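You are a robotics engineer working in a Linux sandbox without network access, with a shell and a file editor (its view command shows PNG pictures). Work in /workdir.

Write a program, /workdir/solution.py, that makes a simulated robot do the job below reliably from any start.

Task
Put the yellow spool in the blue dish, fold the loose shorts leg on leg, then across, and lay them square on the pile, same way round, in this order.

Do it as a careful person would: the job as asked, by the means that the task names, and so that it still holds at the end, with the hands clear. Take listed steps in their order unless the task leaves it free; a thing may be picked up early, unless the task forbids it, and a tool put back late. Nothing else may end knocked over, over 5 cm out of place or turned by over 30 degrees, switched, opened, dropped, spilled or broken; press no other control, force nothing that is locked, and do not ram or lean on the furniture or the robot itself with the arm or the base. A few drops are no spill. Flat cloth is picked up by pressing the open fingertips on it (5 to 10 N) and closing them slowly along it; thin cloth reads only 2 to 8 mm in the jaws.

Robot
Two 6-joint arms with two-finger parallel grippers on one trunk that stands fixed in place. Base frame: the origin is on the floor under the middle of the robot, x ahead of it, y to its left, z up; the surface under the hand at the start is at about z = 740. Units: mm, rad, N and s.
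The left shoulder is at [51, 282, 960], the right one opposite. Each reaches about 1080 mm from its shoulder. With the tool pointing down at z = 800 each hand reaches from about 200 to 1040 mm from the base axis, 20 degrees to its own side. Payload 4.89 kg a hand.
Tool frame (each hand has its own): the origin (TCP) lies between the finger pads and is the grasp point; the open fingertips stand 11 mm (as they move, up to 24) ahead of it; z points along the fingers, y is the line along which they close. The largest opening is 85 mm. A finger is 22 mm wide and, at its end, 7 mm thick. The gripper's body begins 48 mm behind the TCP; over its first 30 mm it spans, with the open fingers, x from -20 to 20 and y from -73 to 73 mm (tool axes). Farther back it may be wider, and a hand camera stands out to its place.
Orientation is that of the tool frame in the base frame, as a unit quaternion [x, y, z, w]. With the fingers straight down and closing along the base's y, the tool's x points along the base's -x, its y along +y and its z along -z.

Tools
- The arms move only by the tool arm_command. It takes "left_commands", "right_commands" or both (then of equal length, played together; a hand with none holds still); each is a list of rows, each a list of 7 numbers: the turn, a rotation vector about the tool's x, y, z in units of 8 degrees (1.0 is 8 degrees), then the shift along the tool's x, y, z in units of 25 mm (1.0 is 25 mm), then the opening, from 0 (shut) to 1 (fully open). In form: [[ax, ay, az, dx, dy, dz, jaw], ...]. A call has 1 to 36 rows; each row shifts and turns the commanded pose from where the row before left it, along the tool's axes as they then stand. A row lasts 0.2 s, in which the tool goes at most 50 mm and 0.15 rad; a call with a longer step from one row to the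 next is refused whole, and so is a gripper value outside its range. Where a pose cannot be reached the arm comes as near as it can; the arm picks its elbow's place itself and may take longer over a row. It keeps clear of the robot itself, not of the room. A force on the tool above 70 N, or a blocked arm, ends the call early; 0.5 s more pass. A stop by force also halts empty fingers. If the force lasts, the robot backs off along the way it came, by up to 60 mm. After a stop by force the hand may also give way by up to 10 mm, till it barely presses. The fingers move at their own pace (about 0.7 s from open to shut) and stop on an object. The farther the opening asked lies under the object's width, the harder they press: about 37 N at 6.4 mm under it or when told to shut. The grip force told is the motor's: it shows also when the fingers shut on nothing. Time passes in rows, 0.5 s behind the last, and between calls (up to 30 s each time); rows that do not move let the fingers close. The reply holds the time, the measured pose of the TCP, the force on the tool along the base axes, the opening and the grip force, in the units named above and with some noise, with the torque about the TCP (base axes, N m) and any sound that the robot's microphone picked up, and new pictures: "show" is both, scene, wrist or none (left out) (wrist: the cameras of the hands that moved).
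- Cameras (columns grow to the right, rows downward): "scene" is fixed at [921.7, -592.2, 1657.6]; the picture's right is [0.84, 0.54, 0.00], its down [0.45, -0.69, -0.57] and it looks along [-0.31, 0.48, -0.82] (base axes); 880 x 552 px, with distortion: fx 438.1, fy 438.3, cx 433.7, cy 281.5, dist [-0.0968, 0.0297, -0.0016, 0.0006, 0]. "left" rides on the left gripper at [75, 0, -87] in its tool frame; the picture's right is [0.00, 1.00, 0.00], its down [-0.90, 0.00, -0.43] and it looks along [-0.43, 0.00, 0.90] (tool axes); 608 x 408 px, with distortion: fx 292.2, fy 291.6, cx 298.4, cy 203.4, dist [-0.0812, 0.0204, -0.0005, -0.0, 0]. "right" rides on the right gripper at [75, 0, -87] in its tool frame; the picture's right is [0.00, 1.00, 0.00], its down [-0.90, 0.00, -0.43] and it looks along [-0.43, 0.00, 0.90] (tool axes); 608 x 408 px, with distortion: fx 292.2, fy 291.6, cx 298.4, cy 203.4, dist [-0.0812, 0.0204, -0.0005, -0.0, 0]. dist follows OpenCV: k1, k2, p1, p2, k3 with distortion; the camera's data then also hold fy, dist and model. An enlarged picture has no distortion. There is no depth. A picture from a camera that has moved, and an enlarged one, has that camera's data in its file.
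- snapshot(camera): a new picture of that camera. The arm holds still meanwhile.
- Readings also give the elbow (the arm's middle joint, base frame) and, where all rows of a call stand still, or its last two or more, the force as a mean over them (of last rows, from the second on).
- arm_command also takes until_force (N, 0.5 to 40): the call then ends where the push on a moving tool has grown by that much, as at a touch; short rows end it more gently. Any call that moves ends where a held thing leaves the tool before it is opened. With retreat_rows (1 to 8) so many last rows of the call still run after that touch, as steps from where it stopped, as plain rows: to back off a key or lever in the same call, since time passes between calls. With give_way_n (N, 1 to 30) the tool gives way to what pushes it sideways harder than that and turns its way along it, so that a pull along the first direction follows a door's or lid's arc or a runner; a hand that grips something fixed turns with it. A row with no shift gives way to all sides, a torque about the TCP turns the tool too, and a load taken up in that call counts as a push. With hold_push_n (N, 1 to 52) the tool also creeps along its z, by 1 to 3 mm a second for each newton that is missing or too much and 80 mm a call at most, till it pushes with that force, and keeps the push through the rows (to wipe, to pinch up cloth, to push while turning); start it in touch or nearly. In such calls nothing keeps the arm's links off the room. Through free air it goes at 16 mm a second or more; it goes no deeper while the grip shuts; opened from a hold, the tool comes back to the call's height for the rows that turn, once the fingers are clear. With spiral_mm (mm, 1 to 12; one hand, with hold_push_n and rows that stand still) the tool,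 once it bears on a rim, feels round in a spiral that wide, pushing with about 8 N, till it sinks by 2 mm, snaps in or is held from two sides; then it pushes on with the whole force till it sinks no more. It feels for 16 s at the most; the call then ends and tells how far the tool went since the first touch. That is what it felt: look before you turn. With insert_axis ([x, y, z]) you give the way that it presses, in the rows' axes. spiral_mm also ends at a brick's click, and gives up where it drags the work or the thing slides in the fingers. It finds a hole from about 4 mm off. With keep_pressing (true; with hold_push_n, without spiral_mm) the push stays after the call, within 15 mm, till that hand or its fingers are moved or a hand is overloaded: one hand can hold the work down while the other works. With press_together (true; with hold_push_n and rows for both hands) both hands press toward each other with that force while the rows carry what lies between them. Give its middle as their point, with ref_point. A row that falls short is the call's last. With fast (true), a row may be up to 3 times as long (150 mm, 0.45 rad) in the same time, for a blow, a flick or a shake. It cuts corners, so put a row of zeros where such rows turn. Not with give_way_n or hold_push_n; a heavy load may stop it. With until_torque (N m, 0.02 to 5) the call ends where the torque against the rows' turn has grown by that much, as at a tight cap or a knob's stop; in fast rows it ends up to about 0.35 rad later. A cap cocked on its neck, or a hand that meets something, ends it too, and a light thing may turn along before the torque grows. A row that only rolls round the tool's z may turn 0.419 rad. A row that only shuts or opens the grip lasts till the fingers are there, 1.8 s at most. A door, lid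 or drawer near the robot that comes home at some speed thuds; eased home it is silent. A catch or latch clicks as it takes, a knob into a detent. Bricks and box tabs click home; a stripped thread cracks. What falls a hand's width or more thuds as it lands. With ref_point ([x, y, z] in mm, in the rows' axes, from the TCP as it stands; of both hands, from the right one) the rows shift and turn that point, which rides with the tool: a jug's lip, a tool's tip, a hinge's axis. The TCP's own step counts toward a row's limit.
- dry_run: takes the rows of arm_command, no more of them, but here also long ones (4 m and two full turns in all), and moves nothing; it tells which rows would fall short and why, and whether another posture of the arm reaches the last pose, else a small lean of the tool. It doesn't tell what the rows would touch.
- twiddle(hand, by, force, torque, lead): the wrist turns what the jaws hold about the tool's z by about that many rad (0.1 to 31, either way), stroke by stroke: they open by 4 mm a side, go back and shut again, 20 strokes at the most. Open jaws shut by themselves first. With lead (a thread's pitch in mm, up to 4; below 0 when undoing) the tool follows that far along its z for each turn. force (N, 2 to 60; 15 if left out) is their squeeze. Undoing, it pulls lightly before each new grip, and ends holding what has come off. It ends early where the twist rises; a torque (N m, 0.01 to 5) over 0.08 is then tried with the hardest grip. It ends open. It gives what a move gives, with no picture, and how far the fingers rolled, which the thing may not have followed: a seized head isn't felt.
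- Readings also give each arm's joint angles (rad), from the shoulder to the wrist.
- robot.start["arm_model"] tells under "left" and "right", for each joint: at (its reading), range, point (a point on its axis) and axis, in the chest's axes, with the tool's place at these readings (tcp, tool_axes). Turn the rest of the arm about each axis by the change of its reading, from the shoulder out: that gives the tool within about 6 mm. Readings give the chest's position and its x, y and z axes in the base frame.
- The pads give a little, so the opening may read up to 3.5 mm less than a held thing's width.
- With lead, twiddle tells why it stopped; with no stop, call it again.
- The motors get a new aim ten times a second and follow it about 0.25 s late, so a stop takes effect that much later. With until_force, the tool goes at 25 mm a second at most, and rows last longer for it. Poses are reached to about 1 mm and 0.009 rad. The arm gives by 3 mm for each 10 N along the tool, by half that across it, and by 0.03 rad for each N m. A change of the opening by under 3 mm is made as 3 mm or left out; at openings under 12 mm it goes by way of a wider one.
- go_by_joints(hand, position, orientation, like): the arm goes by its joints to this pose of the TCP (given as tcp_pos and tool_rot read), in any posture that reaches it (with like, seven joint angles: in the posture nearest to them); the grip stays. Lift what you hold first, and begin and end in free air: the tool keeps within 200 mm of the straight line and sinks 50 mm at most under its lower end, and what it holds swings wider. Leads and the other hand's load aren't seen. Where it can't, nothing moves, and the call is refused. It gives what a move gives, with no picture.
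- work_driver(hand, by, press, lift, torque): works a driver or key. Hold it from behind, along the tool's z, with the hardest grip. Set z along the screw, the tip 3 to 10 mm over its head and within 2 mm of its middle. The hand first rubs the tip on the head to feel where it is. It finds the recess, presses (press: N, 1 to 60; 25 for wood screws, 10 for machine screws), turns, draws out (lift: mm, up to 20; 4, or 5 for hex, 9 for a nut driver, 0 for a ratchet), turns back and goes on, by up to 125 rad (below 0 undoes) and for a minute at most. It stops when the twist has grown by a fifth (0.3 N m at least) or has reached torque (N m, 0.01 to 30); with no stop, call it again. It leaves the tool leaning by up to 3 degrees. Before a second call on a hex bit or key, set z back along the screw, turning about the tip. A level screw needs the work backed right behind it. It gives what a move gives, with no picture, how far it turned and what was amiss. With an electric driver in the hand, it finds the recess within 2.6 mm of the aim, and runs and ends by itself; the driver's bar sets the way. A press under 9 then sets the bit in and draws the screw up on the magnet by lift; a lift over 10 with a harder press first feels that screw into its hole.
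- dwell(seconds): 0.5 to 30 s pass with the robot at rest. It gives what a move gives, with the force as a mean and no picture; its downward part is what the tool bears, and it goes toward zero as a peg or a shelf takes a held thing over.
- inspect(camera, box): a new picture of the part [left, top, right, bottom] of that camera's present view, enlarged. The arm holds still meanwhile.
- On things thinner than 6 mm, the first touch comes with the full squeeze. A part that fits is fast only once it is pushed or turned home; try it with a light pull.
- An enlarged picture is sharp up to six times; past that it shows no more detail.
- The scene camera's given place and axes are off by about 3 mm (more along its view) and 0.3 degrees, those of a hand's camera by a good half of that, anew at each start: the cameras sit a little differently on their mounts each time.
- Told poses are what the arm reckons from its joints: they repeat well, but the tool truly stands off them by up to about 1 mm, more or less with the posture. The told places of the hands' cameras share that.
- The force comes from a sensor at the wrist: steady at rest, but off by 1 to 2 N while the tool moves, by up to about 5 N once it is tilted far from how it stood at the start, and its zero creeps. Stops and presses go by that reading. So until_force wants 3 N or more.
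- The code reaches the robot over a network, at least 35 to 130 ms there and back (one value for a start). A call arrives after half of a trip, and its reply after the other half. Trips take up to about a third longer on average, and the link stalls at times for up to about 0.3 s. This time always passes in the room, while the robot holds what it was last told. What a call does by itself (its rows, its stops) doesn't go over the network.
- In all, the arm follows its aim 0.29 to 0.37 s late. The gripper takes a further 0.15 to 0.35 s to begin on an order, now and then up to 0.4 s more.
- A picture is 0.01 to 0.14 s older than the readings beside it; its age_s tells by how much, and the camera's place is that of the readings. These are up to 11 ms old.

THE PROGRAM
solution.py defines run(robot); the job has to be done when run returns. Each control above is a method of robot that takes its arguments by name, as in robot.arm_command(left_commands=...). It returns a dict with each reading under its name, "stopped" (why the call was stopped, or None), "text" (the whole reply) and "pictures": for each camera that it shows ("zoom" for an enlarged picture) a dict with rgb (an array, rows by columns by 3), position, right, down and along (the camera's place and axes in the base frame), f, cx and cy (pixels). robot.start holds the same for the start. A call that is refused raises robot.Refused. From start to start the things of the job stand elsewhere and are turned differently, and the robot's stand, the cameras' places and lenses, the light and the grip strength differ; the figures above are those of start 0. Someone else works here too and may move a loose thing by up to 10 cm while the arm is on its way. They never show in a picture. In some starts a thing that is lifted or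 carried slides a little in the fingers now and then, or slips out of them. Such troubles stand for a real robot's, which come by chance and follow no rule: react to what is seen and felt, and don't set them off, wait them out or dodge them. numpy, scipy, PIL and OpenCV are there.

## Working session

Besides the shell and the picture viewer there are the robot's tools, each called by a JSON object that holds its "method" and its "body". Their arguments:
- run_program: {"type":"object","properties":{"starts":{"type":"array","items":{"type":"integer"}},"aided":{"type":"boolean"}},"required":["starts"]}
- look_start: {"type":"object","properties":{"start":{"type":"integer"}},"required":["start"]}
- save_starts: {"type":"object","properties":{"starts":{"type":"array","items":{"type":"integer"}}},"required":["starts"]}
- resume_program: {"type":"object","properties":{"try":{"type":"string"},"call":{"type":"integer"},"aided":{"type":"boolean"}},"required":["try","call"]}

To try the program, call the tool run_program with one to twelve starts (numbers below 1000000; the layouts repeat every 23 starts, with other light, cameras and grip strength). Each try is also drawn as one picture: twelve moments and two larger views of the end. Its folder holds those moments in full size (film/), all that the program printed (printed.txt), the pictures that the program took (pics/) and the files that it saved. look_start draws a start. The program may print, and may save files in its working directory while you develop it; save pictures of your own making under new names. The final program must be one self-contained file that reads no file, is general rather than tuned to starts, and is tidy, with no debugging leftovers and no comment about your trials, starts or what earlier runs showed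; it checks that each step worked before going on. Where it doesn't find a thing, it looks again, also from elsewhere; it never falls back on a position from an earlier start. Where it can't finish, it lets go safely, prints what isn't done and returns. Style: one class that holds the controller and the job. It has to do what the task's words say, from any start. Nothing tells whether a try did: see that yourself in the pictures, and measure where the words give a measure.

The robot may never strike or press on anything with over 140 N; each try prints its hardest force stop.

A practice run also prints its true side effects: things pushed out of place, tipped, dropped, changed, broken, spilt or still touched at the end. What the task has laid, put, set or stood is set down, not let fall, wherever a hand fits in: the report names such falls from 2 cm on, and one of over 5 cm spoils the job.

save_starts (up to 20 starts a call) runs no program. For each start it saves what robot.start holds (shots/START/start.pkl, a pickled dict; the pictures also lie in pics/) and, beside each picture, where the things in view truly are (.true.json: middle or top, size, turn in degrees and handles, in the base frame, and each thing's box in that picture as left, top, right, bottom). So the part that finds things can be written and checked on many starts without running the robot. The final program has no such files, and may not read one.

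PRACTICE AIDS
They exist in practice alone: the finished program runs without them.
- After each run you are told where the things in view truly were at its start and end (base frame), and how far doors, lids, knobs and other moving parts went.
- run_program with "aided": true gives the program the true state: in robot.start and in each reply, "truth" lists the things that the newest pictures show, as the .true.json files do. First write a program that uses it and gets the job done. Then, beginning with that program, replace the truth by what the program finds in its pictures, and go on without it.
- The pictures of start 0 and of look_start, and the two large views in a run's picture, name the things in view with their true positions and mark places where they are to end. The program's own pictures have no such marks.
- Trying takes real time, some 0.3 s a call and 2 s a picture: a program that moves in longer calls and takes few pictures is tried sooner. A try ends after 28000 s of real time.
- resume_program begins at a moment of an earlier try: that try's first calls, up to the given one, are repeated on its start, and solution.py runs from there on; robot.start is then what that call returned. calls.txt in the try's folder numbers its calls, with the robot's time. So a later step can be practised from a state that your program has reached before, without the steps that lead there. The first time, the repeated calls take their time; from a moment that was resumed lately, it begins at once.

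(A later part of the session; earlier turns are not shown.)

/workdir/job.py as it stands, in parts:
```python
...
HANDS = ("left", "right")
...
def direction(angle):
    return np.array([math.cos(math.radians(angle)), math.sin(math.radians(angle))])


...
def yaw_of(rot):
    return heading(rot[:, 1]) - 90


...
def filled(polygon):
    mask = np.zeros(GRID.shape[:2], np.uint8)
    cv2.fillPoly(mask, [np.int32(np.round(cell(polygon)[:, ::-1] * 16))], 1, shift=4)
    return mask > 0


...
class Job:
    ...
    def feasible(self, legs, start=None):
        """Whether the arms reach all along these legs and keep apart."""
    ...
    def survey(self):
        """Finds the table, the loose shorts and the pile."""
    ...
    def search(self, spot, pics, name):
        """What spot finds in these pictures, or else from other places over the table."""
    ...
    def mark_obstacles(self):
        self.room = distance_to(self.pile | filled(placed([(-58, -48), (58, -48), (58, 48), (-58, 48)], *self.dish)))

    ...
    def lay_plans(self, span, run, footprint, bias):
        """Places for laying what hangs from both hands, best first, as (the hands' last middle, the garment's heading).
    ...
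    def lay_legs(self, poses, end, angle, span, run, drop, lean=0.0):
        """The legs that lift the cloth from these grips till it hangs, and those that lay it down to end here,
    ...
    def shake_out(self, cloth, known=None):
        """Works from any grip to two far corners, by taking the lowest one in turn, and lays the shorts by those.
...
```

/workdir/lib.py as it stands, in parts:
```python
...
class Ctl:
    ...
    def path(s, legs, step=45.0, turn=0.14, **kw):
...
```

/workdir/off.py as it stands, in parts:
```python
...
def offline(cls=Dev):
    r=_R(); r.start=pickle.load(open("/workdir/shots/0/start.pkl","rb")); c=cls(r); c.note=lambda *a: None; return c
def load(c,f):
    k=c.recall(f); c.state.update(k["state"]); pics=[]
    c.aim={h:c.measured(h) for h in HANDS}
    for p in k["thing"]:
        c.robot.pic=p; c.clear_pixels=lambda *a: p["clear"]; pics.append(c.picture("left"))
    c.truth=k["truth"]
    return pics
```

```bash
cd /workdir && cat job.py | sed -n 520,1200p
```

```text
                spool = self.dish
            except RuntimeError as error:
                self.note("spool error", error)  #DEV
                self.move({h: (None, None, 0.7)}, self.raised([h], 90))
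        raise RuntimeError("the spool is not in the dish")

    def in_dish(self, p):
        return np.all(np.abs(placed(p - self.dish[0], (0, 0), -self.dish[1])) < (42, 34))

    def carry_spool(self, h, spool):
        grip_z, carry_z = TABLE_TOP + 26, TABLE_TOP + 68
        rot = self.grip_rotation(h, at(spool[0], grip_z), spool[1] + 90)
        self.travel({h: (at(spool[0], grip_z + 90), rot, 0.85)})
        seen = self.spot_spool(self.picture(h))
        if seen is None or dist(seen[0], spool[0]) > 12:
            raise RuntimeError("the spool has moved")
        self.move({h: (at(spool[0], grip_z),), "step": 25}, {h: ()}, {h: (None, None, 0.0)})
        self.move({h: (at(spool[0], carry_z),), "step": 20})
        self.expect_spool(h)
        for _ in range(3):
            rot = self.grip_rotation(h, at(self.dish[0], grip_z), self.dish[1])
            self.move({h: (at(self.dish[0], carry_z), rot), "step": 35})
            if self.over_dish(h):
                break
            self.move({h: (at(self.dish[0], carry_z + 150),), "step": 30})
            self.dish = self.spot_dish(self.picture(h)) or self.dish
        self.expect_spool(h)
        self.move({h: (at(self.dish[0], grip_z + 5),), "step": 15}, {"rows": 2})
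        self.move({h: (None, None, 0.58)}, {h: (at(self.dish[0], grip_z + 95),), "step": 25})

    def over_dish(self, h):
        """Whether the hand's camera shows blue where the dish is expected."""
        view = self.chart([self.picture(h)], 10)
        inside = filled(placed([(-45, -35), (45, -35), (45, 35), (-45, 35)], *self.dish))
        around = morph(inside, cv2.MORPH_DILATE, 60) & ~morph(inside, cv2.MORPH_DILATE, 30)
        blue = view["tint"][..., 2] > 2.0 * view["tint"][..., 0]
        wood = view["warmth"] > 0.5
        self.note("over dish", (inside & view["seen"]).sum(), (inside & view["seen"] & blue).sum(), (around & view["seen"] & blue).sum())  #DEV
        return (inside & view["seen"] & blue).sum() > 300 > (around & view["seen"] & blue).sum()

    def expect_spool(self, h):
        if not SPOOL_WIDTH - 12 < self.gap(h) < SPOOL_WIDTH + 22:
            raise RuntimeError("the spool is not in the hand")

    # ---------------------------------------------------------------- seeing the shorts

    def mark_obstacles(self):
        self.room = distance_to(self.pile | filled(placed([(-58, -48), (58, -48), (58, 48), (-58, 48)], *self.dish)))

    def loose_cloth(self, view):
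        parts = blobs(self.cloth_in(view) & (self.room > 22), 3000)
        return ndimage.binary_fill_holes(parts[0]) if parts else None

    def look_at_shorts(self, height=660, apart=190):
        """The top view and the shorts' silhouette in it, from as many places as it takes to see all round them."""
        pics, middle, cloth = [], self.shorts_at, None
        for shift in (0, 1, 2):
            x = np.clip(middle[0], self.table[0, 0] + 250, self.table[1, 0] - 250)
            ahead = (40, -170, 170)[shift]
            pics += self.look_from({"left": (x + ahead, max(middle[1] + apart, 130)), "right": (x - ahead, min(middle[1] - apart, 0))}, height)
            view = self.chart(pics)
            cloth = self.loose_cloth(view)
            if cloth is not None and view["seen"][morph(cloth, cv2.MORPH_DILATE, 10) & self.on_table(GRID)].all():
                break
        if cloth is None:
            raise RuntimeError("the shorts are not in sight")
        self.shorts_at = GRID[cloth].mean(0)
        self.keep("look", pics); self.show("look", view, cloth)  #DEV
        return view, cloth

    @staticmethod
    def stripes(view, cloth):
        """The stripes' heading, doubled, as complex numbers of size up to one."""
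        light = np.log(view["tint"].mean(2) + 0.02)
        dx, dy = np.gradient(blur(light, 1.5) - blur(light, 5))
        inner = morph(cloth, cv2.MORPH_ERODE, 9)
        cosine, sine, energy = (blur(part * inner, 9) for part in (dy * dy - dx * dx, -2 * dx * dy, dx * dx + dy * dy))
        return (cosine + 1j * sine) / (energy + 1e-7)

    def edges(self, view, cloth):
        """Stretches of the rim between two corners that look like an outer seam or the waist, best first."""
        rim = outline(cloth)
        along = tangents(rim)
        inward = along @ [[0, 1], [-1, 0]]
        grain = sample(self.stripes(view, cloth), rim + 22 * inward) / (along @ [1, 1j]) ** 2
        found = []
        for (first, bend, _), (last, other_bend, _) in itertools.permutations(corners_of(rim), 2):
            stretch = np.arange(first, last + (len(rim) if last < first else 0) + 1) % len(rim)
            chord, match = dist(rim[first], rim[last]), grain[stretch[5:-5]].mean() if len(stretch) > 50 else 0
            detour = 4.0 * (len(stretch) - 1) / chord - 1
            for kind, length, agreement in (("seam", SEAM, match.real), ("waist", WAIST, -match.real)):
                score = agreement - 2 * detour - (abs(chord - length) / 90) ** 2 + min(bend, other_bend, 80) / 200
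                if score > 0.55 and agreement > 0.4:
                    found.append({"kind": kind, "score": score, "ends": rim[[first, last]], "hem_first": match.imag < 0,
                                  "info": (round(chord), round(detour, 2), round(abs(match), 2), round(math.degrees(np.angle(match)) / 2), round(bend), round(other_bend))})
        return sorted(found, key=lambda edge: -edge["score"])

    def fit(self, shape, cloth, angles=range(0, 360, 30)):
        """Where this outline lies best on the silhouette: origin, angle, and how far the two rims are apart at most."""
        rim, model = outline(cloth), resampled(np.asarray(shape, float), 4.0)
        centre = GRID[filled(placed(shape, (400, 0), 0))].mean(0) - (400, 0)
        best = None
        for angle in angles:
            origin = GRID[cloth].mean(0) - placed(centre, (0, 0), angle)
            for _ in range(20):
                points = placed(model, origin, angle)
                gaps = np.linalg.norm(points[:, None] - rim[::2], axis=2)
                nearest, weight = rim[::2][gaps.argmin(1)], 1 / (1 + (gaps.min(1) / 12) ** 2)
                here, there = (np.average(p, axis=0, weights=weight) for p in (model, nearest))
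                angle = math.degrees(np.angle(np.sum(weight * ((nearest - there) @ [1, 1j]) * ((model - here) @ [1, -1j]))))
                origin = there - placed(here, (0, 0), angle)
            if best is None or weight.mean() > best[0]:
                best = weight.mean(), origin, angle, max(gaps.min(0).max(), gaps.min(1).max())
        return best[1:]

    # ---------------------------------------------------------------- handling cloth

    def grips(self, h, xy, closing, strict=None, rest=0.0):
        """Poses that put level fingertips on the cloth at xy, as (cost, pose, balls), cheapest first.
        They close along the given heading, or along any other at a cost of strict for each 30 degrees."""
        found = []
        for twist, lean in itertools.product(range(0, 360, 30 if strict else 180), (0, 13, -13, 26, -26, 38, -38, -48)):
            yaw = closing - 90 + twist
            rot = tool(yaw, lean, yaw)
            p = at(xy, TABLE_TOP + rest + 6 + 11 * abs(math.sin(math.radians(lean)))) - 20 * rot[:, 2]
            balls = [self.posture(h, p + rise * UP, rot, 0.982) for rise in (0, 70)]
            if balls[0] is not None and balls[1] is not None:
                cost = (strict or 0) * abs(wrap(twist, 180)) / 30 + abs(lean) / 16 + abs(wrap(yaw - self.outward(h, xy))) / 100
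                found.append((cost, (p, rot), balls))
        return sorted(found, key=lambda grip: grip[0])

    def grip_pairs(self, spots, closing, strict=None):
        """Pairs of grips, one for each hand, that keep the arms apart, as (cost, poses), cheapest first."""
        return self.pairs(*(self.grips(h, spots[h], closing, strict)[:30] for h in HANDS))

    def pairs(self, *choices):
        for left, right in sorted(itertools.product(*choices), key=lambda pair: pair[0][0] + pair[1][0]):
            if all(self.apart(*balls, ARM_ROOM + 4) for balls in zip(left[2], right[2])):
                yield left[0] + right[0], {"left": left[1], "right": right[1]}

    def pinch(self, poses, opening=46.0, push=7.0):
        """Presses the open fingertips on the cloth, shuts them and lifts a little. Two hands give each other slack."""
        self.travel({h: (p + 70 * UP, rot, opening / FULL_GAP) for h, (p, rot) in poses.items()})
        self.move({"step": 25, **{h: (p,) for h, (p, _) in poses.items()}})
        slack = {h: 0.0 for h in poses}
        if len(poses) == 2:
            line = unit(self.pos("left") - self.pos("right"))
            slack = {h: -SIDE[h] * line * 0.35 * opening * abs(line @ poses[h][1][:, 1]) for h in poses}
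        self.move({"rows": 2}, {"rows": 3, **{h: (self.pos(h) + slack[h] + 0.2 * poses[h][1][:, 0], None, 0.0) for h in poses}}, hold_push_n=push)
        self.move({"step": 15, **self.raised(poses, 30)})
        self.expect_cloth(poses)

    def holds(self, h):
        return self.jaw[h] == 0 and self.gap(h) > 1.0

    def expect_cloth(self, hands):
        if not all(self.holds(h) for h in hands):
            raise RuntimeError("the shorts are not in the hand")

    def release(self, hands, opening=40.0):
        """Opens the hands and draws them back along the fingers."""
        self.move({h: (None, None, opening / FULL_GAP) for h in hands},
                  {"step": 20, **{h: (self.pos(h) - 40 * self.aim[h][1][:, 2],) for h in hands}}, self.raised_from(hands, 40, 45))

    def raised_from(self, hands, back, by):
        return {h: (self.pos(h) - back * self.aim[h][1][:, 2] + by * UP,) for h in hands}

    def clutter(self, points, room=45.0):
        """How badly cloth at these points would hang off the table or crowd the dish and the pile."""
        off = np.maximum(np.maximum(self.table[0] + 20 - points, points - self.table[1] + 25), 0).max(-1)
        crowd = np.maximum(room - sample(self.room, points), 0)
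        return (off ** 2 + 4 * crowd ** 2).mean(-1) / 20

    def spots(self, step=30):
        (near, _), (far, left) = self.table
        return np.array(list(itertools.product(np.arange(near, far - 50, step), np.arange(-450, left + 250, step))))

    def reach(self, h, points):
        return np.linalg.norm(points - self.arms[h]["base"][:2], axis=-1)

    def trail(self, h, top, low, run, tail):
        """Lets the shorts hang from one hand and drags their lowest corner out on the table, toward the other hand.
        The hand sinks from top to low over the run, which leaves the corner about tail behind it."""
        other, plans = OTHER[h], []
        band = np.array(list(itertools.product(np.linspace(-tail - 90, -0.3 * low, 7), (-130, 0, 130))))
        for angle in SIDE[h] * np.arange(45, 136, 15):
            way, ends = direction(angle), self.spots()
            cost = self.clutter(ends[:, None] + placed(band, (0, 0), angle)) + abs(abs(angle) - 90) / 15
            cost += (np.maximum(self.reach(other, ends - tail * way) - 720, 0) / 80) ** 2
            cost += (np.maximum(self.reach(h, ends - run * way) - 780, 0) / 80) ** 2
            cost += (np.maximum(420 - (ends - np.array([[0], [run]])[:, None] * way)[..., 0].min(0), 0) / 50) ** 2
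            plans += [(cost[i], ends[i], way) for i in np.argsort(cost)[:12]]
        for _, end, way in sorted(plans, key=lambda plan: plan[0]):
            lift = self.pos(h)[:2] + 0.3 * (end - run * way - self.pos(h)[:2])
            legs = [{h: self.reach_for(h, at(lift, TABLE_TOP + 300)), other: self.rest_pose(other), "step": BRISK},
                    {h: self.reach_for(h, at(end - run * way, TABLE_TOP + top)), "step": BRISK}, {"rows": 2},
                    {h: self.reach_for(h, at(end - run / 2 * way, TABLE_TOP + (top + low) / 2)), "step": 42},
                    {h: self.reach_for(h, at(end, TABLE_TOP + low)), other: self.view_pose(other, end - (tail + 20) * way, 480, 60), "step": 42}]
            if self.feasible(legs):
                self.note("trail", h, end, heading(way), _)  #DEV
                self.move(*legs)
                self.expect_cloth([h])
                return way
        raise RuntimeError("no room to hang the shorts")

    def take_tail(self, h, way):
        """Pinches the corner that trails farthest behind the other hand."""
        pics = [self.picture(h)]
        view = self.chart(pics, 8)
        cloth = self.loose_cloth(view)
        self.keep("tail", pics)  #DEV
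        if cloth is None:
            raise RuntimeError("no corner of the shorts is in sight")
        rim = outline(cloth)
        tips = [(rim[i] @ way - 0.5 * min(bend, 100), rim[i], inward) for i, bend, inward in corners_of(rim, 25)
                if sample(view["seen"], rim[i] - 15 * inward)]
        self.show("tail", view, cloth, [min(tips, key=lambda tip: tip[0])[1]] if tips else [])  #DEV
        self.pinch_corner(h, [tip[1:] for tip in sorted(tips, key=lambda tip: tip[0])[:2]])

    def pinch_corner(self, h, corners):
        """Pinches the first of these corners, each a tip and the direction into the cloth, that the hand can get at."""
        for tip, inward in corners:
            for _, (p, rot), _ in self.grips(h, tip + 22 * inward, heading(inward) + 90, 0.6)[:12]:
                if self.feasible([{h: (p,)}], {**self.aim, h: (p + 70 * UP, rot)}):
                    return self.pinch({h: (p, rot)})
        raise RuntimeError("no corner of the shorts is within reach")

    def lay_plans(self, span, run, footprint, bias):
        """Places for laying what hangs from both hands, best first, as (the hands' last middle, the garment's heading).
        The hands come over the run, which is below zero toward the robot; the footprint is given from their middle."""
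        plans, ends = [], self.spots(25)
        for angle in range(-30, 31, 5):
            ahead = direction(angle)
            cost = self.clutter(ends[:, None] + placed(footprint, (0, 0), angle)) + bias(ends, angle)
            for h in HANDS:
                last = ends + SIDE[h] * span / 2 * left_of(ahead)
                first = last - run * ahead
                cost += (np.maximum(self.reach(h, last) - 900, 0) / 60) ** 2 + 100 * (self.reach(h, last) > 1030)
                cost += (np.maximum(self.reach(h, first) - 950, 0) / 30) ** 2 + (np.maximum(first[:, 0] - self.wall + 70, 0) / 30) ** 2
                cost += 100 * ((last[:, 0] > self.wall - 70) | (last[:, 0] < 290)) + (np.maximum(290 - first[:, 0], 0) / 30) ** 2
            plans += [(cost[i], ends[i], angle) for i in np.argsort(cost)[:6]]
        return [plan[1:] for plan in sorted(plans, key=lambda plan: plan[0])]

    def lay_legs(self, poses, end, angle, span, run, drop, lean=0.0):
        """The legs that lift the cloth from these grips till it hangs, and those that lay it down to end here,
< truncated lines 246-260 >
... low = max(left[2], right[2]) - TABLE_TOP
        lift = [{"step": BRISK, **pair(middle + share * (start - middle), low + rise * (drop + 30 - low), min(held, span), share)}
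                for share, rise in ((0.3, 0.25), (0.65, 0.65), (1.0, 1.0))]
        down = [{"step": 38, **pair(start + share * (end - start), height, span, 1.0, lean * share)}
                for share, height in ((0.5, 0.47 * drop + 20), (0.93, 50 + lean / 5), (1.0, 28 + lean / 5))]
        return lift + [{"rows": 2}], down

    def stretch(self, most):
        """Draws the hands apart till the cloth between them is taut."""
        line = self.pos("left") - self.pos("right")
        gain = (most - np.linalg.norm(line)) / 2
        if gain > 4:
            wide = {h: self.reach_for(h, self.pos(h) + SIDE[h] * gain * unit(line), yaw_of(self.aim[h][1])) for h in HANDS}
            self.move({"step": 10, **wide}, until_force=4)
        self.expect_cloth(HANDS)
        return dist(self.pos("left"), self.pos("right"))

    # ---------------------------------------------------------------- spreading the shorts

    def shake_out(self, cloth, known=None):
        """Works from any grip to two far corners, by taking the lowest one in turn, and lays the shorts by those.
        A corner that is known to be a true one saves the first turn."""
        self.travel({"right": self.rest_pose("right")})
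        if cloth.sum() * CELL ** 2 < 60000:
            depth = distance_to(~cloth)
            p = at(GRID[depth > 0.8 * depth.max()].mean(0), TABLE_TOP + 75)
            self.travel({"left": self.reach_for("left", p + 100 * UP, 0, 1.0)})
            self.move({"left": (p,), "step": 25}, {"left": (None, None, 0.0)})
            self.move({"step": 30, **self.raised(["left"], 60)})
            self.expect_cloth(["left"])
        else:
            rim = outline(cloth)
            tips = sorted(corners_of(rim), key=lambda c: -c[1] - dist(rim[c[0]], self.shorts_at) / 4 if known is None else dist(rim[c[0]], known))
            self.pinch_corner("left", [(rim[i], inward) for i, _, inward in tips])
        if known is None:
            self.take_tail("right", self.trail("left", 570, 190, 660, 400))
            self.move({"left": (None, None, 0.7), **self.raised(["right"], 40)}, self.raised(HANDS, 60))
        holder = "left" if self.holds("left") else "right"
        self.take_tail(OTHER[holder], self.trail(holder, 680, 340, 560, 440))
        self.lay_by_far_corners()

    def lay(self, end, angle, span, run, drop, taut):
        """Lifts what both hands hold, draws it taut, to the given width at most, and lays it down."""
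        self.move(*self.lay_legs(self.aim, end, angle, span, run, drop)[0])
        span = min(self.stretch(taut) - 8, taut - 90 if run < 0 else taut)
        self.note("lay", end, angle, "span", span)  #DEV
        self.move(*self.lay_legs(self.aim, end, angle, span, run, drop)[1])
        self.shorts_at = end - 0.4 * run * direction(angle)
        return span

    def far_corner_lay(self, poses):
        """Where to lay the shorts by two far corners, toward the robot, from these grips; None if the arms can't."""
        footprint = np.array(list(itertools.product(np.linspace(-10, 450, 6), np.linspace(-290, 290, 7))))
        for end, angle in self.lay_plans(580, -560, footprint, lambda ends, angle: ((ends[:, 1] - 80) / 80) ** 2 + (angle / 12) ** 2)[:15]:
            if self.feasible(sum(self.lay_legs(poses, end, angle, 580, -560, 480), []), poses):
                return end, angle
        return None

    def lay_by_far_corners(self):
        plan = self.far_corner_lay(self.aim)
        if plan is None:
            raise RuntimeError("no room to lay the shorts")
        self.lay(*plan, 580, -560, 480, 680)
        self.release(HANDS)

    def lay_by_hems(self, cloth, hems):
        """Lifts the shorts by the corners nearest to these two places and lays them out, which shows the waist."""
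        rim, options = outline(cloth), []
        tips = [min(corners_of(rim), key=lambda corner: dist(rim[corner[0]], hem)) for hem in hems]
        for pair in (tips, tips[::-1]):
            choices = [self.grips(h, rim[i] + 22 * inward, heading(inward) + 90, 0.5)[:20] for h, (i, _, inward) in zip(HANDS, pair)]
            swing = abs(wrap(heading(rim[pair[0][0]] - rim[pair[1][0]]) - 90))
            options += [(cost + swing / 30, poses) for cost, poses in itertools.islice(self.pairs(*choices), 6)]
        for _, poses in sorted(options, key=lambda option: option[0]):
            if self.far_corner_lay(poses):
                self.pinch(poses)
                self.lay_by_far_corners()
                return True
        return False

    def lay_by_waist(self, cloth, ends):
        """Lifts the shorts by the waist's corners, if they lie on the robot's side of it, and lays them out for folding."""
        along = unit(ends[1] - ends[0])
        if along[1] < 0.3:
            return False
        inside, spots = distance_to(~cloth), {}
        for h, end in zip(HANDS, ends[::-1]):
            wish = end - SIDE[h] * 20 * along + 14 * left_of(along)
            near = GRID[(inside >= 13) & (np.abs(GRID - wish).max(2) < 70)]
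            spots[h] = near[np.linalg.norm(near - wish, axis=1).argmin()]
        footprint = placed(resampled(SPREAD, 50), (15, 0), 180)
        plans = self.lay_plans(290, 540, footprint, lambda ends, angle: ((ends[:, 1] - 100) / 150) ** 2 + (angle / 15) ** 2
                               + (np.maximum(ends[:, 0] - 800, 0) / 70) ** 2)
        foldable = (plan for plan in plans if all(self.halving(plan[0] + shift, plan[1] + 180) for shift in ((35, 15), (-5, -15))))
        for end, angle in itertools.islice(foldable, 4):
            for _, poses in itertools.islice(self.grip_pairs(spots, heading(along), 1.0), 5):
                if self.feasible(sum(self.lay_legs(poses, end, angle, 280, 540, 470), []), poses):
                    self.pinch(poses)
                    self.lay(end, angle, 275, 540, 470, 345)
                    line = unit(self.pos("left") - self.pos("right"))
                    self.move({"rows": 3, **{h: (self.pos(h) + SIDE[h] * 18 * line, None, 46 / FULL_GAP) for h in HANDS}}, {"rows": 3})
                    self.move({"step": 25, **self.raised(HANDS, 75)})
                    return True
        return False

    def put_down(self):
        """Lays down whatever cloth is still held, in the free part of the table, and opens the hands."""
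        self.aim = {h: self.measured(h) for h in HANDS}
        holders = [h for h in HANDS if self.holds(h)]
        for h in HANDS:
            if h not in holders or h != holders[0]:
                self.move({h: (None, None, 0.6)}, {h: self.reach_for(h, at(self.pos(h), max(self.pos(h)[2], TABLE_TOP + 120)), yaw_of(self.aim[h][1]))})
                self.travel({h: self.rest_pose(h)})
        for h in holders[:1]:
            spots = self.spots()
            ring = np.array([230 * direction(angle) for angle in range(0, 360, 30)])
            spot = spots[np.argmin(self.clutter(spots[:, None] + ring) + (np.linalg.norm(spots - (self.table[0, 0] + 280, 120), axis=1) / 100) ** 2)]
            if self.pos(h)[2] > TABLE_TOP + 120:
                self.move({h: self.reach_for(h, at(spot, self.pos(h)[2]))}, {h: self.reach_for(h, at(spot, TABLE_TOP + 90))})
                self.shorts_at = spot
            self.release([h])

    def spread_once(self, view, cloth, after_waist):
        """One move toward flat shorts. Returns whether it was the lay by the waist."""
        edges = self.edges(view, cloth)
        origin, angle, misfit = self.fit(SPREAD, cloth)
        waists = [edge["ends"] for edge in edges if edge["kind"] == "waist"]
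        hems = [edge["ends"][0 if edge["hem_first"] else 1] for edge in edges if edge["kind"] == "seam"]
        self.note("edges", [(e["kind"], round(e["score"], 2), np.round(e["ends"]).tolist(), e["info"]) for e in edges])  #DEV
        if waists and not after_waist and self.lay_by_waist(cloth, waists[0]):
            return True
        if misfit < 90:
            hems = placed(OUTER_SEAM[-1] * [(1, 1), (1, -1)], origin, angle)
        elif hems:
            rim = outline(cloth)
            hems = [hems[0], rim[np.linalg.norm(rim - hems[0], axis=1).argmax()]]
        if len(hems) < 2 or not self.lay_by_hems(cloth, hems):
            self.shake_out(cloth)
        return False

    # ---------------------------------------------------------------- folding

    @staticmethod
    def width_at(cloth, origin, angle, s):
        """The outermost places of the cloth on the line across the garment at this distance from its origin."""
        line = placed([(s, t) for t in np.arange(-330, 330, 1.0)], origin, angle)
        return line[sample(cloth, line)][[0, -1]]

    def halving(self, origin, angle, cloth=None):
        """The grips and legs that lay one leg on the other for shorts spread like this, or None if the arms can't."""
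        across, ways = left_of(direction(angle)), []
        for s in (30.0, LENGTH - 32):
            half = np.interp(s, *OUTER_SEAM.T)
            edge, goal = placed([(s, -half), (s, half)], origin, angle) if cloth is None else self.width_at(cloth, origin, angle, s)
            ways.append((edge + self.P["inset"] * across, goal - self.P["short"] * across))
        for order in (ways, ways[::-1]):
            ways_of = dict(zip(HANDS, order))
            landings = {h: self.grips(h, ways_of[h][1], heading(across), rest=self.P["land"]) for h in HANDS}
            for _, poses in itertools.islice(self.grip_pairs({h: ways_of[h][0] for h in HANDS}, heading(across)), 10):
                fitting = [[grip for grip in landings[h] if grip[1][1][:, 1] @ poses[h][1][:, 1] > 0] for h in HANDS]
                for _, ends in itertools.islice(self.pairs(*fitting), 2):
                    legs = [{"step": 32, **{h: self.on_arc(poses[h], ends[h], share, rise) for h in HANDS}}
                            for share, rise in ((0.08, 0.4), (0.25, 0.8), (0.5, 1.0), (0.75, 0.75), (0.93, 0.28), (1.0, 0.0))]
                    if self.feasible(legs, poses):
                        return poses, legs
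        return None

    def on_arc(self, start, end, share, rise):
        spin = Rotation.from_matrix(start[1].T @ end[1]).as_rotvec()
        return (start[0] + share * (end[0] - start[0]) + rise * self.P["arc"] * dist(start[0], end[0]) * UP,
                start[1] @ Rotation.from_rotvec(share * spin).as_matrix())

    def fold_leg_on_leg(self, plan, origin, angle):
        poses, legs = plan
        across = at(left_of(direction(angle)), 0)
        self.note("halving", {h: (np.round(p), round(yaw_of(r)), round(math.degrees(math.acos(-r[2, 2])))) for h, (p, r) in poses.items()})  #DEV
        self.pinch(poses, self.P["open"])
        self.peek("pinched")  #DEV
        self.move(*legs, {"rows": 1})
        self.peek("carried")  #DEV
        self.expect_cloth(HANDS)
        self.move({"rows": 3, **{h: (self.pos(h) + 12 * across, None, 30 / FULL_GAP) for h in HANDS}}, {"rows": 2},
                  {"step": 12, **{h: (self.pos(h) + self.P["wipe"] * across,) for h in HANDS}})
        self.move({"step": 25, **self.raised(HANDS, 70)})
        self.shorts_at = placed((230, 120), origin, angle)

    def fold_across(self, cloth, origin, angle):
        """Lifts the halved shorts on the fold's line, so that both ends hang, and lays them with the waist on top."""
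        across = left_of(direction(angle))
        ends = self.width_at(cloth, origin, angle, self.P["fold"])
        spots = {"left": ends[0] + 28 * across, "right": ends[1] - 34 * across}
        span = dist(*spots.values())
        footprint = resampled(FOLDED, 50) + (0, 125)
        for end, heading_ in self.lay_plans(span, -330, footprint, lambda ends, angle: (np.linalg.norm(ends - (520, 0), axis=1) / 120) ** 2 + (angle / 15) ** 2)[:8]:
            for _, poses in itertools.islice(self.grip_pairs(spots, angle), 6):
                if self.feasible(sum(self.lay_legs(poses, end, heading_, span, -330, 290, 32), []), poses):
                    self.note("across", end, heading_, {h: (np.round(p), round(yaw_of(r)), round(math.degrees(math.acos(-r[2, 2])))) for h, (p, r) in poses.items()})  #DEV
                    self.pinch(poses, self.P["open2"])
                    lift, down = self.lay_legs(self.aim, end, heading_, span, -330, 290, 32)
                    self.move(*lift)
                    self.peek("hung")  #DEV
                    self.move(*down)
                    self.expect_cloth(HANDS)
                    self.release(HANDS, max(map(self.gap, HANDS)) + 18)
                    self.shorts_at = end + 130 * direction(heading_)
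                    return
        raise RuntimeError("no room to fold across")

    def measure_pile(self):
        pics = self.look_from({"right": GRID[self.pile].mean(0)}, 500)
        view = self.chart(pics, PILE_HEIGHT)
        pile = max(blobs(self.cloth_in(view), 15000), key=lambda part: (part & self.pile).sum())
        self.target = self.fit(FOLDED, pile)[:2]
        self.keep("pile", pics); self.show("pile", view, pile, lines=[placed(FOLDED, *self.target)])  #DEV

    def lay_on_pile(self, cloth, origin, angle):
        """Takes the folded shorts by the middle of the cross fold, lets them hang and lays them on the pile."""
        h, middle = "right", -125.0
        ahead = direction(angle)
        line = placed([(u, middle) for u in np.arange(-60, 100, 1.0)], origin, angle)
        spot = line[sample(cloth, line)][0] + self.P["inset3"] * ahead
        goal, final = placed((self.P["place"], middle), *self.target), direction(self.target[1])
        top = TABLE_TOP + PILE_HEIGHT
        self.travel({"left": self.rest_pose("left")})
        for _, (p, rot), _ in self.grips(h, spot, angle, rest=8):
            yaw = yaw_of(rot) + wrap(self.target[1] - angle)
            start = self.reach_for(h, at(goal + 310 * final, top + 285), yaw)
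            legs = [{h: (at(spot + 60 * ahead, TABLE_TOP + 170), rot), "step": 35}, {h: (at(spot + 130 * ahead, top + 320),), "step": 35},
                    {h: start, "step": 35}, {"rows": 3}]
            down = [{h: (at(goal + u * final, top + height), tool(yaw, lean, self.target[1])), "step": 30}
                    for u, height, lean in ((160, 150, 25), (25, 52, 32), (0, 35, 32))]
            if self.feasible(legs + down, {**self.aim, h: (p, rot)}):
                self.note("transfer", np.round(p), round(yaw_of(rot)), goal)  #DEV
                self.pinch({h: (p, rot)}, self.P["open3"])
                self.move(*legs)
                self.peek("hung")  #DEV
                self.move(*down)
                self.expect_cloth([h])
                self.release([h], self.gap(h) + 18)
                return
        raise RuntimeError("the pile is out of reach")

    P = dict(inset=7, short=12, land=12, arc=0.32, open=38, wipe=45, fold=272, open2=55, inset3=10, open3=46, place=0)
```

```bash
cd /workdir && cat dev.py v/t.py off.py zoom.py crop.py; ls runs; cat solution.py
```

```text
import time, pickle, os, json
from job import *
import job
np.set_printoptions(precision=1, suppress=True, linewidth=250)
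class DevMixin:
    def model(self):
        return self.robot.start.get("arm_model") or pickle.load(open("/workdir/shots/0/start.pkl","rb"))["arm_model"]
    t0 = time.time(); count = 0; cap = 2600; calls = 0; truth = None
    def note(self, *a):
        with open("log.txt", "a") as f: print(f"[{time.time()-self.t0:5.0f} {self.state['clock']:6.1f}]", *a, file=f)
    def log_move(self, commands, options, miss):
        if time.time() - self.t0 > self.cap: raise TimeoutError
        r = self.state; hs = [k[:-9] for k in commands]
        self.note(" cmd", len(next(iter(commands.values()))), options or "", " ".join(f"{h[0].upper()}{np.round(self.measured(h)[0]).astype(int).tolist()} g{self.gap(h)} F{r[h+'_wrist_force']}" for h in hs), f"miss {miss:.0f}", r["stopped"] or "",
                  " | ".join(l for l in r["text"].split("\n") if l.split(":")[0] not in r and not l.startswith("pic") and l.strip())[:300])
    def true_cloth(self):
        for t in self.truth or []:
            if t["name"].startswith("loose"): return t
    def show(self, name, view, mask=None, marks=(), lines=()):
        im = np.clip(view["tint"]*np.float32([200,185,160])*1.15, 0, 255).astype(np.uint8); im[~view["seen"]] = (40,0,40)
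        im = np.ascontiguousarray(im[..., ::-1])
        if mask is not None:
            cs,_ = cv2.findContours(mask.astype(np.uint8), cv2.RETR_LIST, cv2.CHAIN_APPROX_NONE); cv2.drawContours(im, cs, -1, (0,160,0), 1)
        for m in marks:
            c = cell(m); cv2.drawMarker(im, (int(c[1]), int(c[0])), (0,255,255), cv2.MARKER_CROSS, 12, 1)
        for l in lines:
            cv2.polylines(im, [np.int32(np.round(cell(l)[:, ::-1]))], True, (0,0,255), 1)
        t = self.true_cloth()
        if t and "own_corners" in t:
            for p, col in zip(t["own_corners"]+[t["neck"]], [(0,0,255),(0,128,255),(255,255,0),(255,0,0),(255,0,255)]):
                c = cell(p); cv2.circle(im, (int(c[1]), int(c[0])), 4, col, -1)
            self.note("truth", name, t["own_corners"], t["neck"], t["lies_open"], t["top_z"])
        self.count += 1
        if self.table is not None:
            a, b = np.maximum(cell(self.table[0]-40).astype(int),0), cell(self.table[1]+40).astype(int); im = im[a[0]:b[0], a[1]:b[1]]
        cv2.imwrite(f"m_{self.count:02d}_{name}.png", im[::-1, ::-1])
    def keep(self, name, pics):
        self.count += 1
        pickle.dump({"thing": [{k: v for k, v in p.items() if k not in ("tint", "warmth")} for p in pics], "truth": self.truth, "mem": {k: getattr(self, k, None) for k in MEM},
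                     "state": {k:v for k,v in self.state.items() if k!="pictures"}}, open(f"k_{self.count:02d}_{name}.pkl","wb"))
        self.note("kept", self.count, name)
    def peek(self, name):
        for cam in ("scene",) + tuple(h for h in HANDS if self.jaw[h] == 0):
            r = self.robot.snapshot(camera=cam); self.count += 1
            cv2.imwrite(f"p_{self.count:02d}_{name}_{cam}.jpg", r["pictures"][cam]["rgb"][..., ::-1])
    def recall(self, f):
        k = pickle.load(open(f, "rb"))
        for n, v in k.get("mem", {"table": k.get("table")}).items(): setattr(self, n, v)
        if self.table is not None: self.wall = self.table[1, 0] - 15
        if self.pile is not None and self.dish is not None: self.mark_obstacles()
        return k
MEM = ("table", "dish", "pile", "shorts_at", "target")
class Dev(DevMixin, Job):
    def look_fit(self, shape, **k):
        view, cloth = self.look_at_shorts(**k); f = self.fit(shape, cloth)
        self.note("fit", f, "area", cloth.sum() * 4); self.show("fit", view, cloth, lines=[placed(shape, *f[:2])])
        return view, cloth, f
    def spread(self, rounds=5):
        after = False
        for i in range(rounds):
            try:
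                view, cloth, (o, a, m) = self.look_fit(SPREAD)
                if m < 45:
                    plan = self.halving(o, a, cloth)
                    if plan: return plan, o, a
                    self.note("not foldable")
                after = self.spread_once(view, cloth, after)
            except RuntimeError as e:
                self.note("ERROR", e); after = False; self.put_down()
    def finish(self, stage=0):
        if stage <= 0: self.fold_leg_on_leg(*self.spread())
        if stage <= 1:
            view, cloth, (o, a, m) = self.look_fit(HALVED, height=520); self.fold_across(cloth, o, a)
        view, cloth, (o, a, m) = self.look_fit(FOLDED, height=480); self.lay_on_pile(cloth, o, a)
        pics = self.look_from({"right": GRID[self.pile].mean(0)}, 500); self.keep("end", pics)
        v = self.chart(pics, PILE_HEIGHT + 15); self.show("end", v, lines=[placed(FOLDED, *self.target)])

import sys; sys.path.insert(0,"/workdir")
from off import *
class F(Dev):
    def move(self,*legs,**o):
        if not self.feasible(legs): print("   INFEASIBLE move", sys._getframe(1).f_code.co_name, [{h:(np.round(v[0]) if v and v[0] is not None else None) for h,v in l.items() if h in HANDS} for l in legs])
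        for h,t in self.tracks(legs).items(): self.aim[h]=t[-1][:2]; self.jaw[h]=t[-1][2]
    def expect_cloth(self,h): pass
    def show(self,*a,**k): pass
    def keep(self,*a,**k): pass
    def peek(self,*a,**k): pass
    def gap(self,h): return 10
    def stretch(self,m): return m-50
    def take_tail(self,h,way): self.pinch_corner(h,[(self.pos(OTHER[h])[:2]-450*way,way)])
    def lay(self,end,angle,*a): self.last=(end,angle); return super().lay(end,angle,*a)
    def up(self): self.travel({x:self.view_pose(x,(650,SIDE[x]*200+100),660) for x in HANDS})
for d in sorted(glob.glob("/workdir/runs/006*")):
    c=offline(F); pics=load(c,d+"/k_02_start.pkl"); c.look_from=lambda *a: pics; t=time.time()
    c.survey(); c.dish=c.search(c.spot_dish,pics,"dish"); c.mark_obstacles()
    if c.table[1,0]-c.table[0,0]<720: c.table[0,0]=200
    tb=c.table; pl=c.pile; sa=c.shorts_at; di=c.dish; pics=load(c,d+"/k_03_pile.pkl"); c.table=tb; c.pile=pl; c.dish=di; c.shorts_at=sa; tr=[x for x in c.truth if x["name"].startswith("folded")][0]; c.measure_pile()
    print(d[-8:],c.table.tolist(),"pile",placed(c.target[0]-tr["centre"][:2],(0,0),-tr["yaw"]-90),round(wrap(c.target[1]-tr["yaw"]-90),1)); c.note=lambda *a: print("    ",*a) if a[0]!="trail" else None
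    m=filled(c.shorts_at+np.array([110*direction(a) for a in range(0,360,30)]))
    try:
        c.shake_out(m); e,a=c.last; c.up()
        m=filled(placed([(0,-310),(400,-178),(400,178),(0,310)],e,a))
        print("     hems", c.lay_by_hems(m,placed([(0,-310),(460,300)],e,a))); e,a=c.last; c.up(); m=filled(placed([(0,-310),(400,-178),(400,178),(0,310)],e,a))
        assert c.lay_by_waist(m,placed([(400,-178),(400,178)],e,a)); e,a=c.last; o=e+15*direction(a); a+=180; c.up()
        c.fold_leg_on_leg(c.halving(o,a,filled(placed(SPREAD,o,a))),o,a); c.up()
        c.fold_across(filled(placed(HALVED,o,a)),o,a); c.up(); o=c.shorts_at+(-130,125)
        c.lay_on_pile(filled(placed(FOLDED,o,0)),o,0)
    except (RuntimeError,AssertionError,TypeError) as e: print("   ERR",repr(e))
    print("  t",round(time.time()-t,1))
from dev import *
import glob
class _R:
    def snapshot(self, camera): return {"pictures": {camera: self.pic}}
def offline(cls=Dev):
    r=_R(); r.start=pickle.load(open("/workdir/shots/0/start.pkl","rb")); c=cls(r); c.note=lambda *a: None; return c
def load(c,f):
    k=c.recall(f); c.state.update(k["state"]); pics=[]
    c.aim={h:c.measured(h) for h in HANDS}
    for p in k["thing"]:
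        c.robot.pic=p; c.clear_pixels=lambda *a: p["clear"]; pics.append(c.picture("left"))
    c.truth=k["truth"]
    return pics
import sys; sys.path.insert(0,"/workdir")
from off import *
c=offline(); ims=[]; out,half,px=sys.argv[1],float(sys.argv[2]),int(sys.argv[3])
for f in sys.argv[4:]:
    f,*ctr=f.split("@"); pics=load(c,glob.glob(f)[0]); mid=np.array([float(x) for x in ctr[0].split(",")]) if ctr else np.r_[c.shorts_at,746]
    g=np.linspace(half,-half,px); P=np.dstack([*np.meshgrid(mid[0]+g,mid[1]+g,indexing="ij"),np.full((px,px),mid[2])])
    im=np.zeros((px,px,3),np.float32); best=np.full((px,px),np.inf)
    for p in pics:
        u,v,d=(a.astype(np.float32) for a in project(p,P)); cost=np.hypot(1.5*np.linalg.norm(P[...,:2]-p["position"][:2],axis=2),p["position"][2]-740)
        use=(cv2.remap(p["clear"].astype(np.uint8),u,v,0)>0)&(cost<best); wood=np.median((p["rgb"]/np.maximum(p["tint"],1e-3)).reshape(-1,3),axis=0)
        im[use]=(cv2.remap(p["rgb"].astype(np.float32),u,v,cv2.INTER_CUBIC)/wood)[use]; best[use]=cost[use]
    im=np.ascontiguousarray((np.clip(im*[1.0,.92,.8],0,1)**0.7*255).astype(np.uint8)[...,::-1]); t=c.true_cloth()
    if t and "own_corners" in t:
        for q,col in zip(t["own_corners"]+[t["neck"]],[(0,0,255),(0,128,255),(255,255,0),(255,0,0),(255,0,255)]):
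            o=(half-(np.array(q[:2])-mid[:2]))/(2*half)*px; cv2.circle(im,(int(o[1]),int(o[0])),3,col,-1); cv2.putText(im,str(int(q[2]-740)),(int(o[1])+4,int(o[0])),0,0.45,col,1)
    cv2.putText(im,f[5:-4],(3,14),0,0.45,(255,0,0),1); ims.append(im)
n=max(1,1920//px); ims+=[np.zeros_like(ims[0])]*(-len(ims)%min(n,len(ims)))
cv2.imwrite(out,np.vstack([np.hstack(ims[i:i+n]) for i in range(0,len(ims),n)]))
import sys, glob, cv2, numpy as np
# rows of top views, one row per run, cropped to the work zone
out, pat, w = sys.argv[1], sys.argv[2], int(sys.argv[3]); rows = []
for d in sys.argv[4:]:
    ims = []
    for f in sorted(glob.glob(d + "/m_*.png")):
        if not any(p in f.split("/")[-1] for p in pat.split(",")): continue
        im = cv2.imread(f); im = im[:, :600]; im = cv2.copyMakeBorder(im, 0, max(0, 420 - im.shape[0]), 0, 0, cv2.BORDER_CONSTANT)[:420]
        im = cv2.resize(im, (w, int(w * 0.7)), interpolation=cv2.INTER_AREA)
        cv2.putText(im, d.split("start")[-1] + " " + f.split("/")[-1][2:-4], (3, 14), 0, 0.45, (0, 255, 255), 1); ims.append(im)
    n = 1920 // w
    for i in range(0, len(ims), n): rows.append(np.hstack(ims[i:i + n]))
W = max(r.shape[1] for r in rows)
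cv2.imwrite(out, np.vstack([cv2.copyMakeBorder(r, 0, 0, 0, W - r.shape[1], cv2.BORDER_CONSTANT) for r in rows]))
003_start0
004_start0
005_start0
005_start1
005_start4
005_start6
006_start1
006_start10
006_start12
006_start17
006_start19
006_start2
006_start21
006_start22
006_start3
006_start6
006_start7
006_start8
007_start0
008_start7
009_start0
009_start1
009_start17
009_start4
009_start7
009_start8
import sys
sys.path.insert(0, "/workdir")
from dev import *
def run(robot):
    j = Dev(robot)
    j.put_spool_in_dish(j.survey()); j.mark_obstacles()
    j.spread_shorts(4)
```

```bash
cd /workdir && sed -n 760,785p job.py; python3 v/t.py 2>&1 | cut -c1-260
```

```text
            plans += [(cost[i], ends[i], angle) for i in np.argsort(cost)[:6]]
        return [plan[1:] for plan in sorted(plans, key=lambda plan: plan[0])]

    def lay_legs(self, poses, end, angle, span, run, drop, lean=0.0):
        """The legs that lift the cloth from these grips till it hangs, and those that lay it down to end here,
        with the fingertips leaning back over it."""
        (left, _), (right, _) = poses["left"], poses["right"]
        line, held, ahead = heading(left - right), dist(left, right), direction(angle)
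        swing, middle = wrap(angle + 90 - line), (left + right)[:2] / 2
        start, sway = end - run * ahead, abs(ahead[1]) * span / 2
        start = start + (np.clip(start[0], 295 + sway, min(self.wall - 60, 1020) - sway) - start[0]) * ahead

        def pair(place, height, width, share=1.0, lean=0.0):
            leg = {}
            for h in HANDS:
                p, yaw = at(place + SIDE[h] * width / 2 * direction(line + share * swing), TABLE_TOP + height), yaw_of(poses[h][1]) + share * swing
                leg[h] = (p, tool(yaw, lean, heading(start - end))) if lean else self.reach_for(h, p, yaw)
            return leg

        low = max(left[2], right[2]) - TABLE_TOP
        lift = [{"step": BRISK, **pair(middle + share * (start - middle), low + rise * (drop + 30 - low), min(held, span), share)}
                for share, rise in ((0.3, 0.25), (0.65, 0.65), (1.0, 1.0))]
        down = [{"step": 38, **pair(start + share * (end - start), height, span, 1.0, lean * share)}
                for share, height in ((0.5, 0.47 * drop + 20), (0.93, 50 + lean / 5), (1.0, 28 + lean / 5))]
        return lift + [{"rows": 2}], down

6_start1 [[200.0, -900.0], [954.0, 700.0]] pile [-126.6  149.6] -2.9
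   ERR RuntimeError('no room to lay the shorts')
  t 1.6
_start10 [[254.0, -1154.0], [1004.0, 446.0]] pile [-125.9  149.5] -3.6
   ERR RuntimeError('no room to lay the shorts')
  t 1.6
_start12 [[200.0, -946.0], [952.0, 648.0]] pile [-131.4  141.8] -0.4
   ERR RuntimeError('no room to lay the shorts')
  t 1.5
_start17 [[446.0, -948.0], [1202.0, 646.0]] pile [-126.5  148. ] -3.1
     lay [471.  75.] 0 span 590
     lay [471.  75.] 0 span 590
     hems True
   ERR AssertionError()
  t 2.5
_start19 [[296.0, -946.0], [1052.0, 648.0]] pile [-130.8  143.9] -0.9
     lay [396.  75.] 0 span 590
     lay [396.  75.] 0 span 590
     hems True
     lay [846.  75.] 10 span 287
     halving {'left': (array([801., 244., 766.]), 10, 0), 'right': (array([395., 269., 768.]), 10, 13)}
     across [521.   0.] 0 {'left': (array([598.,   3., 766.]), -80, 0), 'right': (array([ 632., -189.,  766.]), -260, 0)}
   ERR RuntimeError('the pile is out of reach')
  t 2.7
6_start2 [[256.0, -996.0], [1006.0, 600.0]] pile [-126.6  150.8] -2.9
   ERR RuntimeError('no room to lay the shorts')
  t 1.6
_start21 [[200.0, -950.0], [954.0, 650.0]] pile [-127.3  147.5] -2.9
   ERR RuntimeError('no room to lay the shorts')
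  t 1.6
_start22 [[348.0, -998.0], [1104.0, 598.0]] pile [-129.9  147.3] -1.9
     lay [423.  75.] 0 span 590
     lay [423.  75.] 0 span 590
     hems True
     lay [848.  50.] 10 span 287
     halving {'left': (array([798., 219., 768.]), 10, 13), 'right': (array([393., 242., 766.]), 10, 0)}
   INFEASIBLE move fold_leg_on_leg [{'left': array([ 856., -132.,  781.]), 'right': array([ 487., -295.,  778.])}, {}, {'left': array([ 862., -165.,  781.]), 'right': array([ 493., -327.,  778.])}]
   INFEASIBLE move fold_leg_on_leg [{'left': array([ 862., -165.,  851.]), 'right': array([ 493., -327.,  848.])}]
     across [523.   0.] 0 {'left': (array([600., -23., 766.]), -80, 0), 'right': (array([ 633., -213.,  766.]), -260, 0)}
     transfer [533.   0. 774.] 90 [ 576.8 -643. ]
  t 2.9
6_start3 [[200.0, -900.0], [948.0, 692.0]] pile [-130.7  148.8] -2.9
   ERR RuntimeError('no room to lay the shorts')
  t 1.5
6_start6 [[296.0, -1002.0], [1052.0, 598.0]] pile [-133.4  142.8] -1.1
     lay [396.  75.] 0 span 590
     lay [396.  75.] 0 span 590
     hems True
     lay [846.  75.] 10 span 287
     halving {'left': (array([801., 244., 766.]), 10, 0), 'right': (array([395., 269., 768.]), 10, 13)}
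     across [521.   0.] 0 {'left': (array([598.,   3., 766.]), -80, 0), 'right': (array([ 632., -189.,  766.]), -260, 0)}
   ERR RuntimeError('the pile is out of reach')
  t 2.7
6_start7 [[392.0, -1198.0], [1152.0, 404.0]] pile [-132.   149.1] -2.3
     lay [417.  75.] 0 span 590
     lay [417.  75.] 0 span 590
     hems True
     lay [892.  75.] 15 span 287
     halving {'left': (array([833., 238., 766.]), 15, 0), 'right': (array([426., 229., 768.]), 15, 13)}
   INFEASIBLE move fold_leg_on_leg [{'left': array([ 913., -108.,  781.]), 'right': array([ 562., -298.,  778.])}, {}, {'left': array([ 921., -140.,  781.]), 'right': array([ 571., -330.,  778.])}]
   INFEASIBLE move fold_leg_on_leg [{'left': array([ 921., -140.,  851.]), 'right': array([ 571., -330.,  848.])}]
Traceback (most recent call last):
  File "/workdir/v/t.py", line 29, in <module>
    c.fold_across(filled(placed(HALVED,o,a)),o,a); c.up(); o=c.shorts_at+(-130,125)
    ~~~~~~~~~~~~~^^^^^^^^^^^^^^^^^^^^^^^^^^^^^^^^
  File "/workdir/job.py", line 975, in fold_across
    self.note("across", end, heading_, {h: (np.round(p), round(yaw_of(r)), round(math.degrees(math.acos(-r[2, 2])))) for h, (p, r) in poses.items()})  #DEV
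                                                                                              ~~~~~~~~~^^^^^^^^^^
ValueError: math domain error
```

```bash
cd /workdir && sed -i 's/math.acos(-r\[2, 2\])/math.acos(min(1, -r[2, 2]))/' job.py && cat > v/t2.py <<'EOF'
import sys; sys.path.insert(0,"/workdir")
exec(open("/workdir/v/t.py").read().split("for d in")[0])
d="/workdir/runs/006_start1"
c=offline(F); pics=load(c,d+"/k_02_start.pkl"); c.look_from=lambda *a: pics
c.survey(); c.dish=c.search(c.spot_dish,pics,"dish"); c.mark_obstacles(); c.table[0,0]=200
m=filled(c.shorts_at+np.array([110*direction(a) for a in range(0,360,30)]))
try: c.shake_out(m)
except RuntimeError as e: print(e)
print({h:(c.aim[h][0],yaw_of(c.aim[h][1])) for h in HANDS})
footprint = np.array(list(itertools.product(np.linspace(-10, 450, 6), np.linspace(-290, 290, 7))))
for end, angle in c.lay_plans(580, -560, footprint, lambda ends, angle: ((ends[:, 1] - 80) / 80) ** 2 + (angle / 12) ** 2)[:8]:
    legs=sum(c.lay_legs(c.aim, end, angle, 580, -560, 480), [])
    print(end,angle,[c.feasible(legs[:i+1]) for i in range(len(legs))])
    for l in legs: print("    ",{h:(None if l[h] is None else (np.round(l[h][0]),round(yaw_of(l[h][1])),round(math.degrees(math.acos(min(1,-l[h][1][2,2])))))) for h in HANDS if h in l})
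    break
print(c.arms["left"])
EOF
python3 v/t2.py
```

```text
no room to lay the shorts
{'left': (array([440. ,  98.2, 796. ]), -89.99999999999999), 'right': (array([ 440., -330., 1080.]), 13.306876248405572)}
[300.  75.] 0 [True, True, True, True, True, False, False]
     {'left': (array([ 566.,  198., 1122.]), -90, 0), 'right': (array([ 566., -316., 1122.]), 13, 0)}
     {'left': (array([ 713.,  265., 1190.]), -90, 0), 'right': (array([ 713., -249., 1190.]), 13, 0)}
     {'left': (array([ 860.,  332., 1250.]), -90, 20), 'right': (array([ 860., -182., 1250.]), 14, 24)}
     {}
     {'left': (array([580., 365., 986.]), -90, 0), 'right': (array([ 580., -215.,  986.]), 13, 0)}
     {'left': None, 'right': (array([ 339., -215.,  790.]), 13, 0)}
     {'left': None, 'right': None}
{'at': array([0.1, 0.2, 0. , 1.7, 1.9, 1.6, 0.1]), 'range': array([[-3. ,  3. ],
       [-1.7,  2. ],
       [ 0. ,  0. ],
       [ 0. ,  2.9],
       [-1.2,  4.8],
       [-3. ,  3. ],
       [-3.1,  3.1]]), 'point': array([[ 60. , 420. ,   0. ],
       [ 51.3, 282.3,   0. ],
       [ 51.3, 282.3,   0. ],
       [138.6, 408. , 417.6],
       [513.3, 384.3, 305. ],
       [505.3, 257.5, 305. ],
       [605.2, 251.2, 205.1]]), 'axis': array([[ 0. ,  0. , -1. ],
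       [ 0.1,  1. ,  0. ],
       [ 0. ,  0. ,  0. ],
       [ 0.1,  1. ,  0. ],
       [-0.1, -1. ,  0. ],
       [ 1. , -0.1,  0. ],
       [-0. ,  0. ,  1. ]]), 'slides': array([0., 0., 0., 0., 0., 0., 0.]), 'tcp': array([605.2, 251.2,  63. ]), 'tool_axes': array([[-1.,  0., -0.],
       [ 0.,  1., -0.],
       [ 0., -0., -1.]]), 'chest': array([ -0.1,   0.1, 960.1]), 'base': array([ 59.9, 420.1, 960.1]), 'offset': -134.03204, 'upper': np.float64(425.04012654450406), 'fore': np.float64(391.96972942284197), 'wrist': np.float64(100.06728671573646), 'hand': 242.03123}
```

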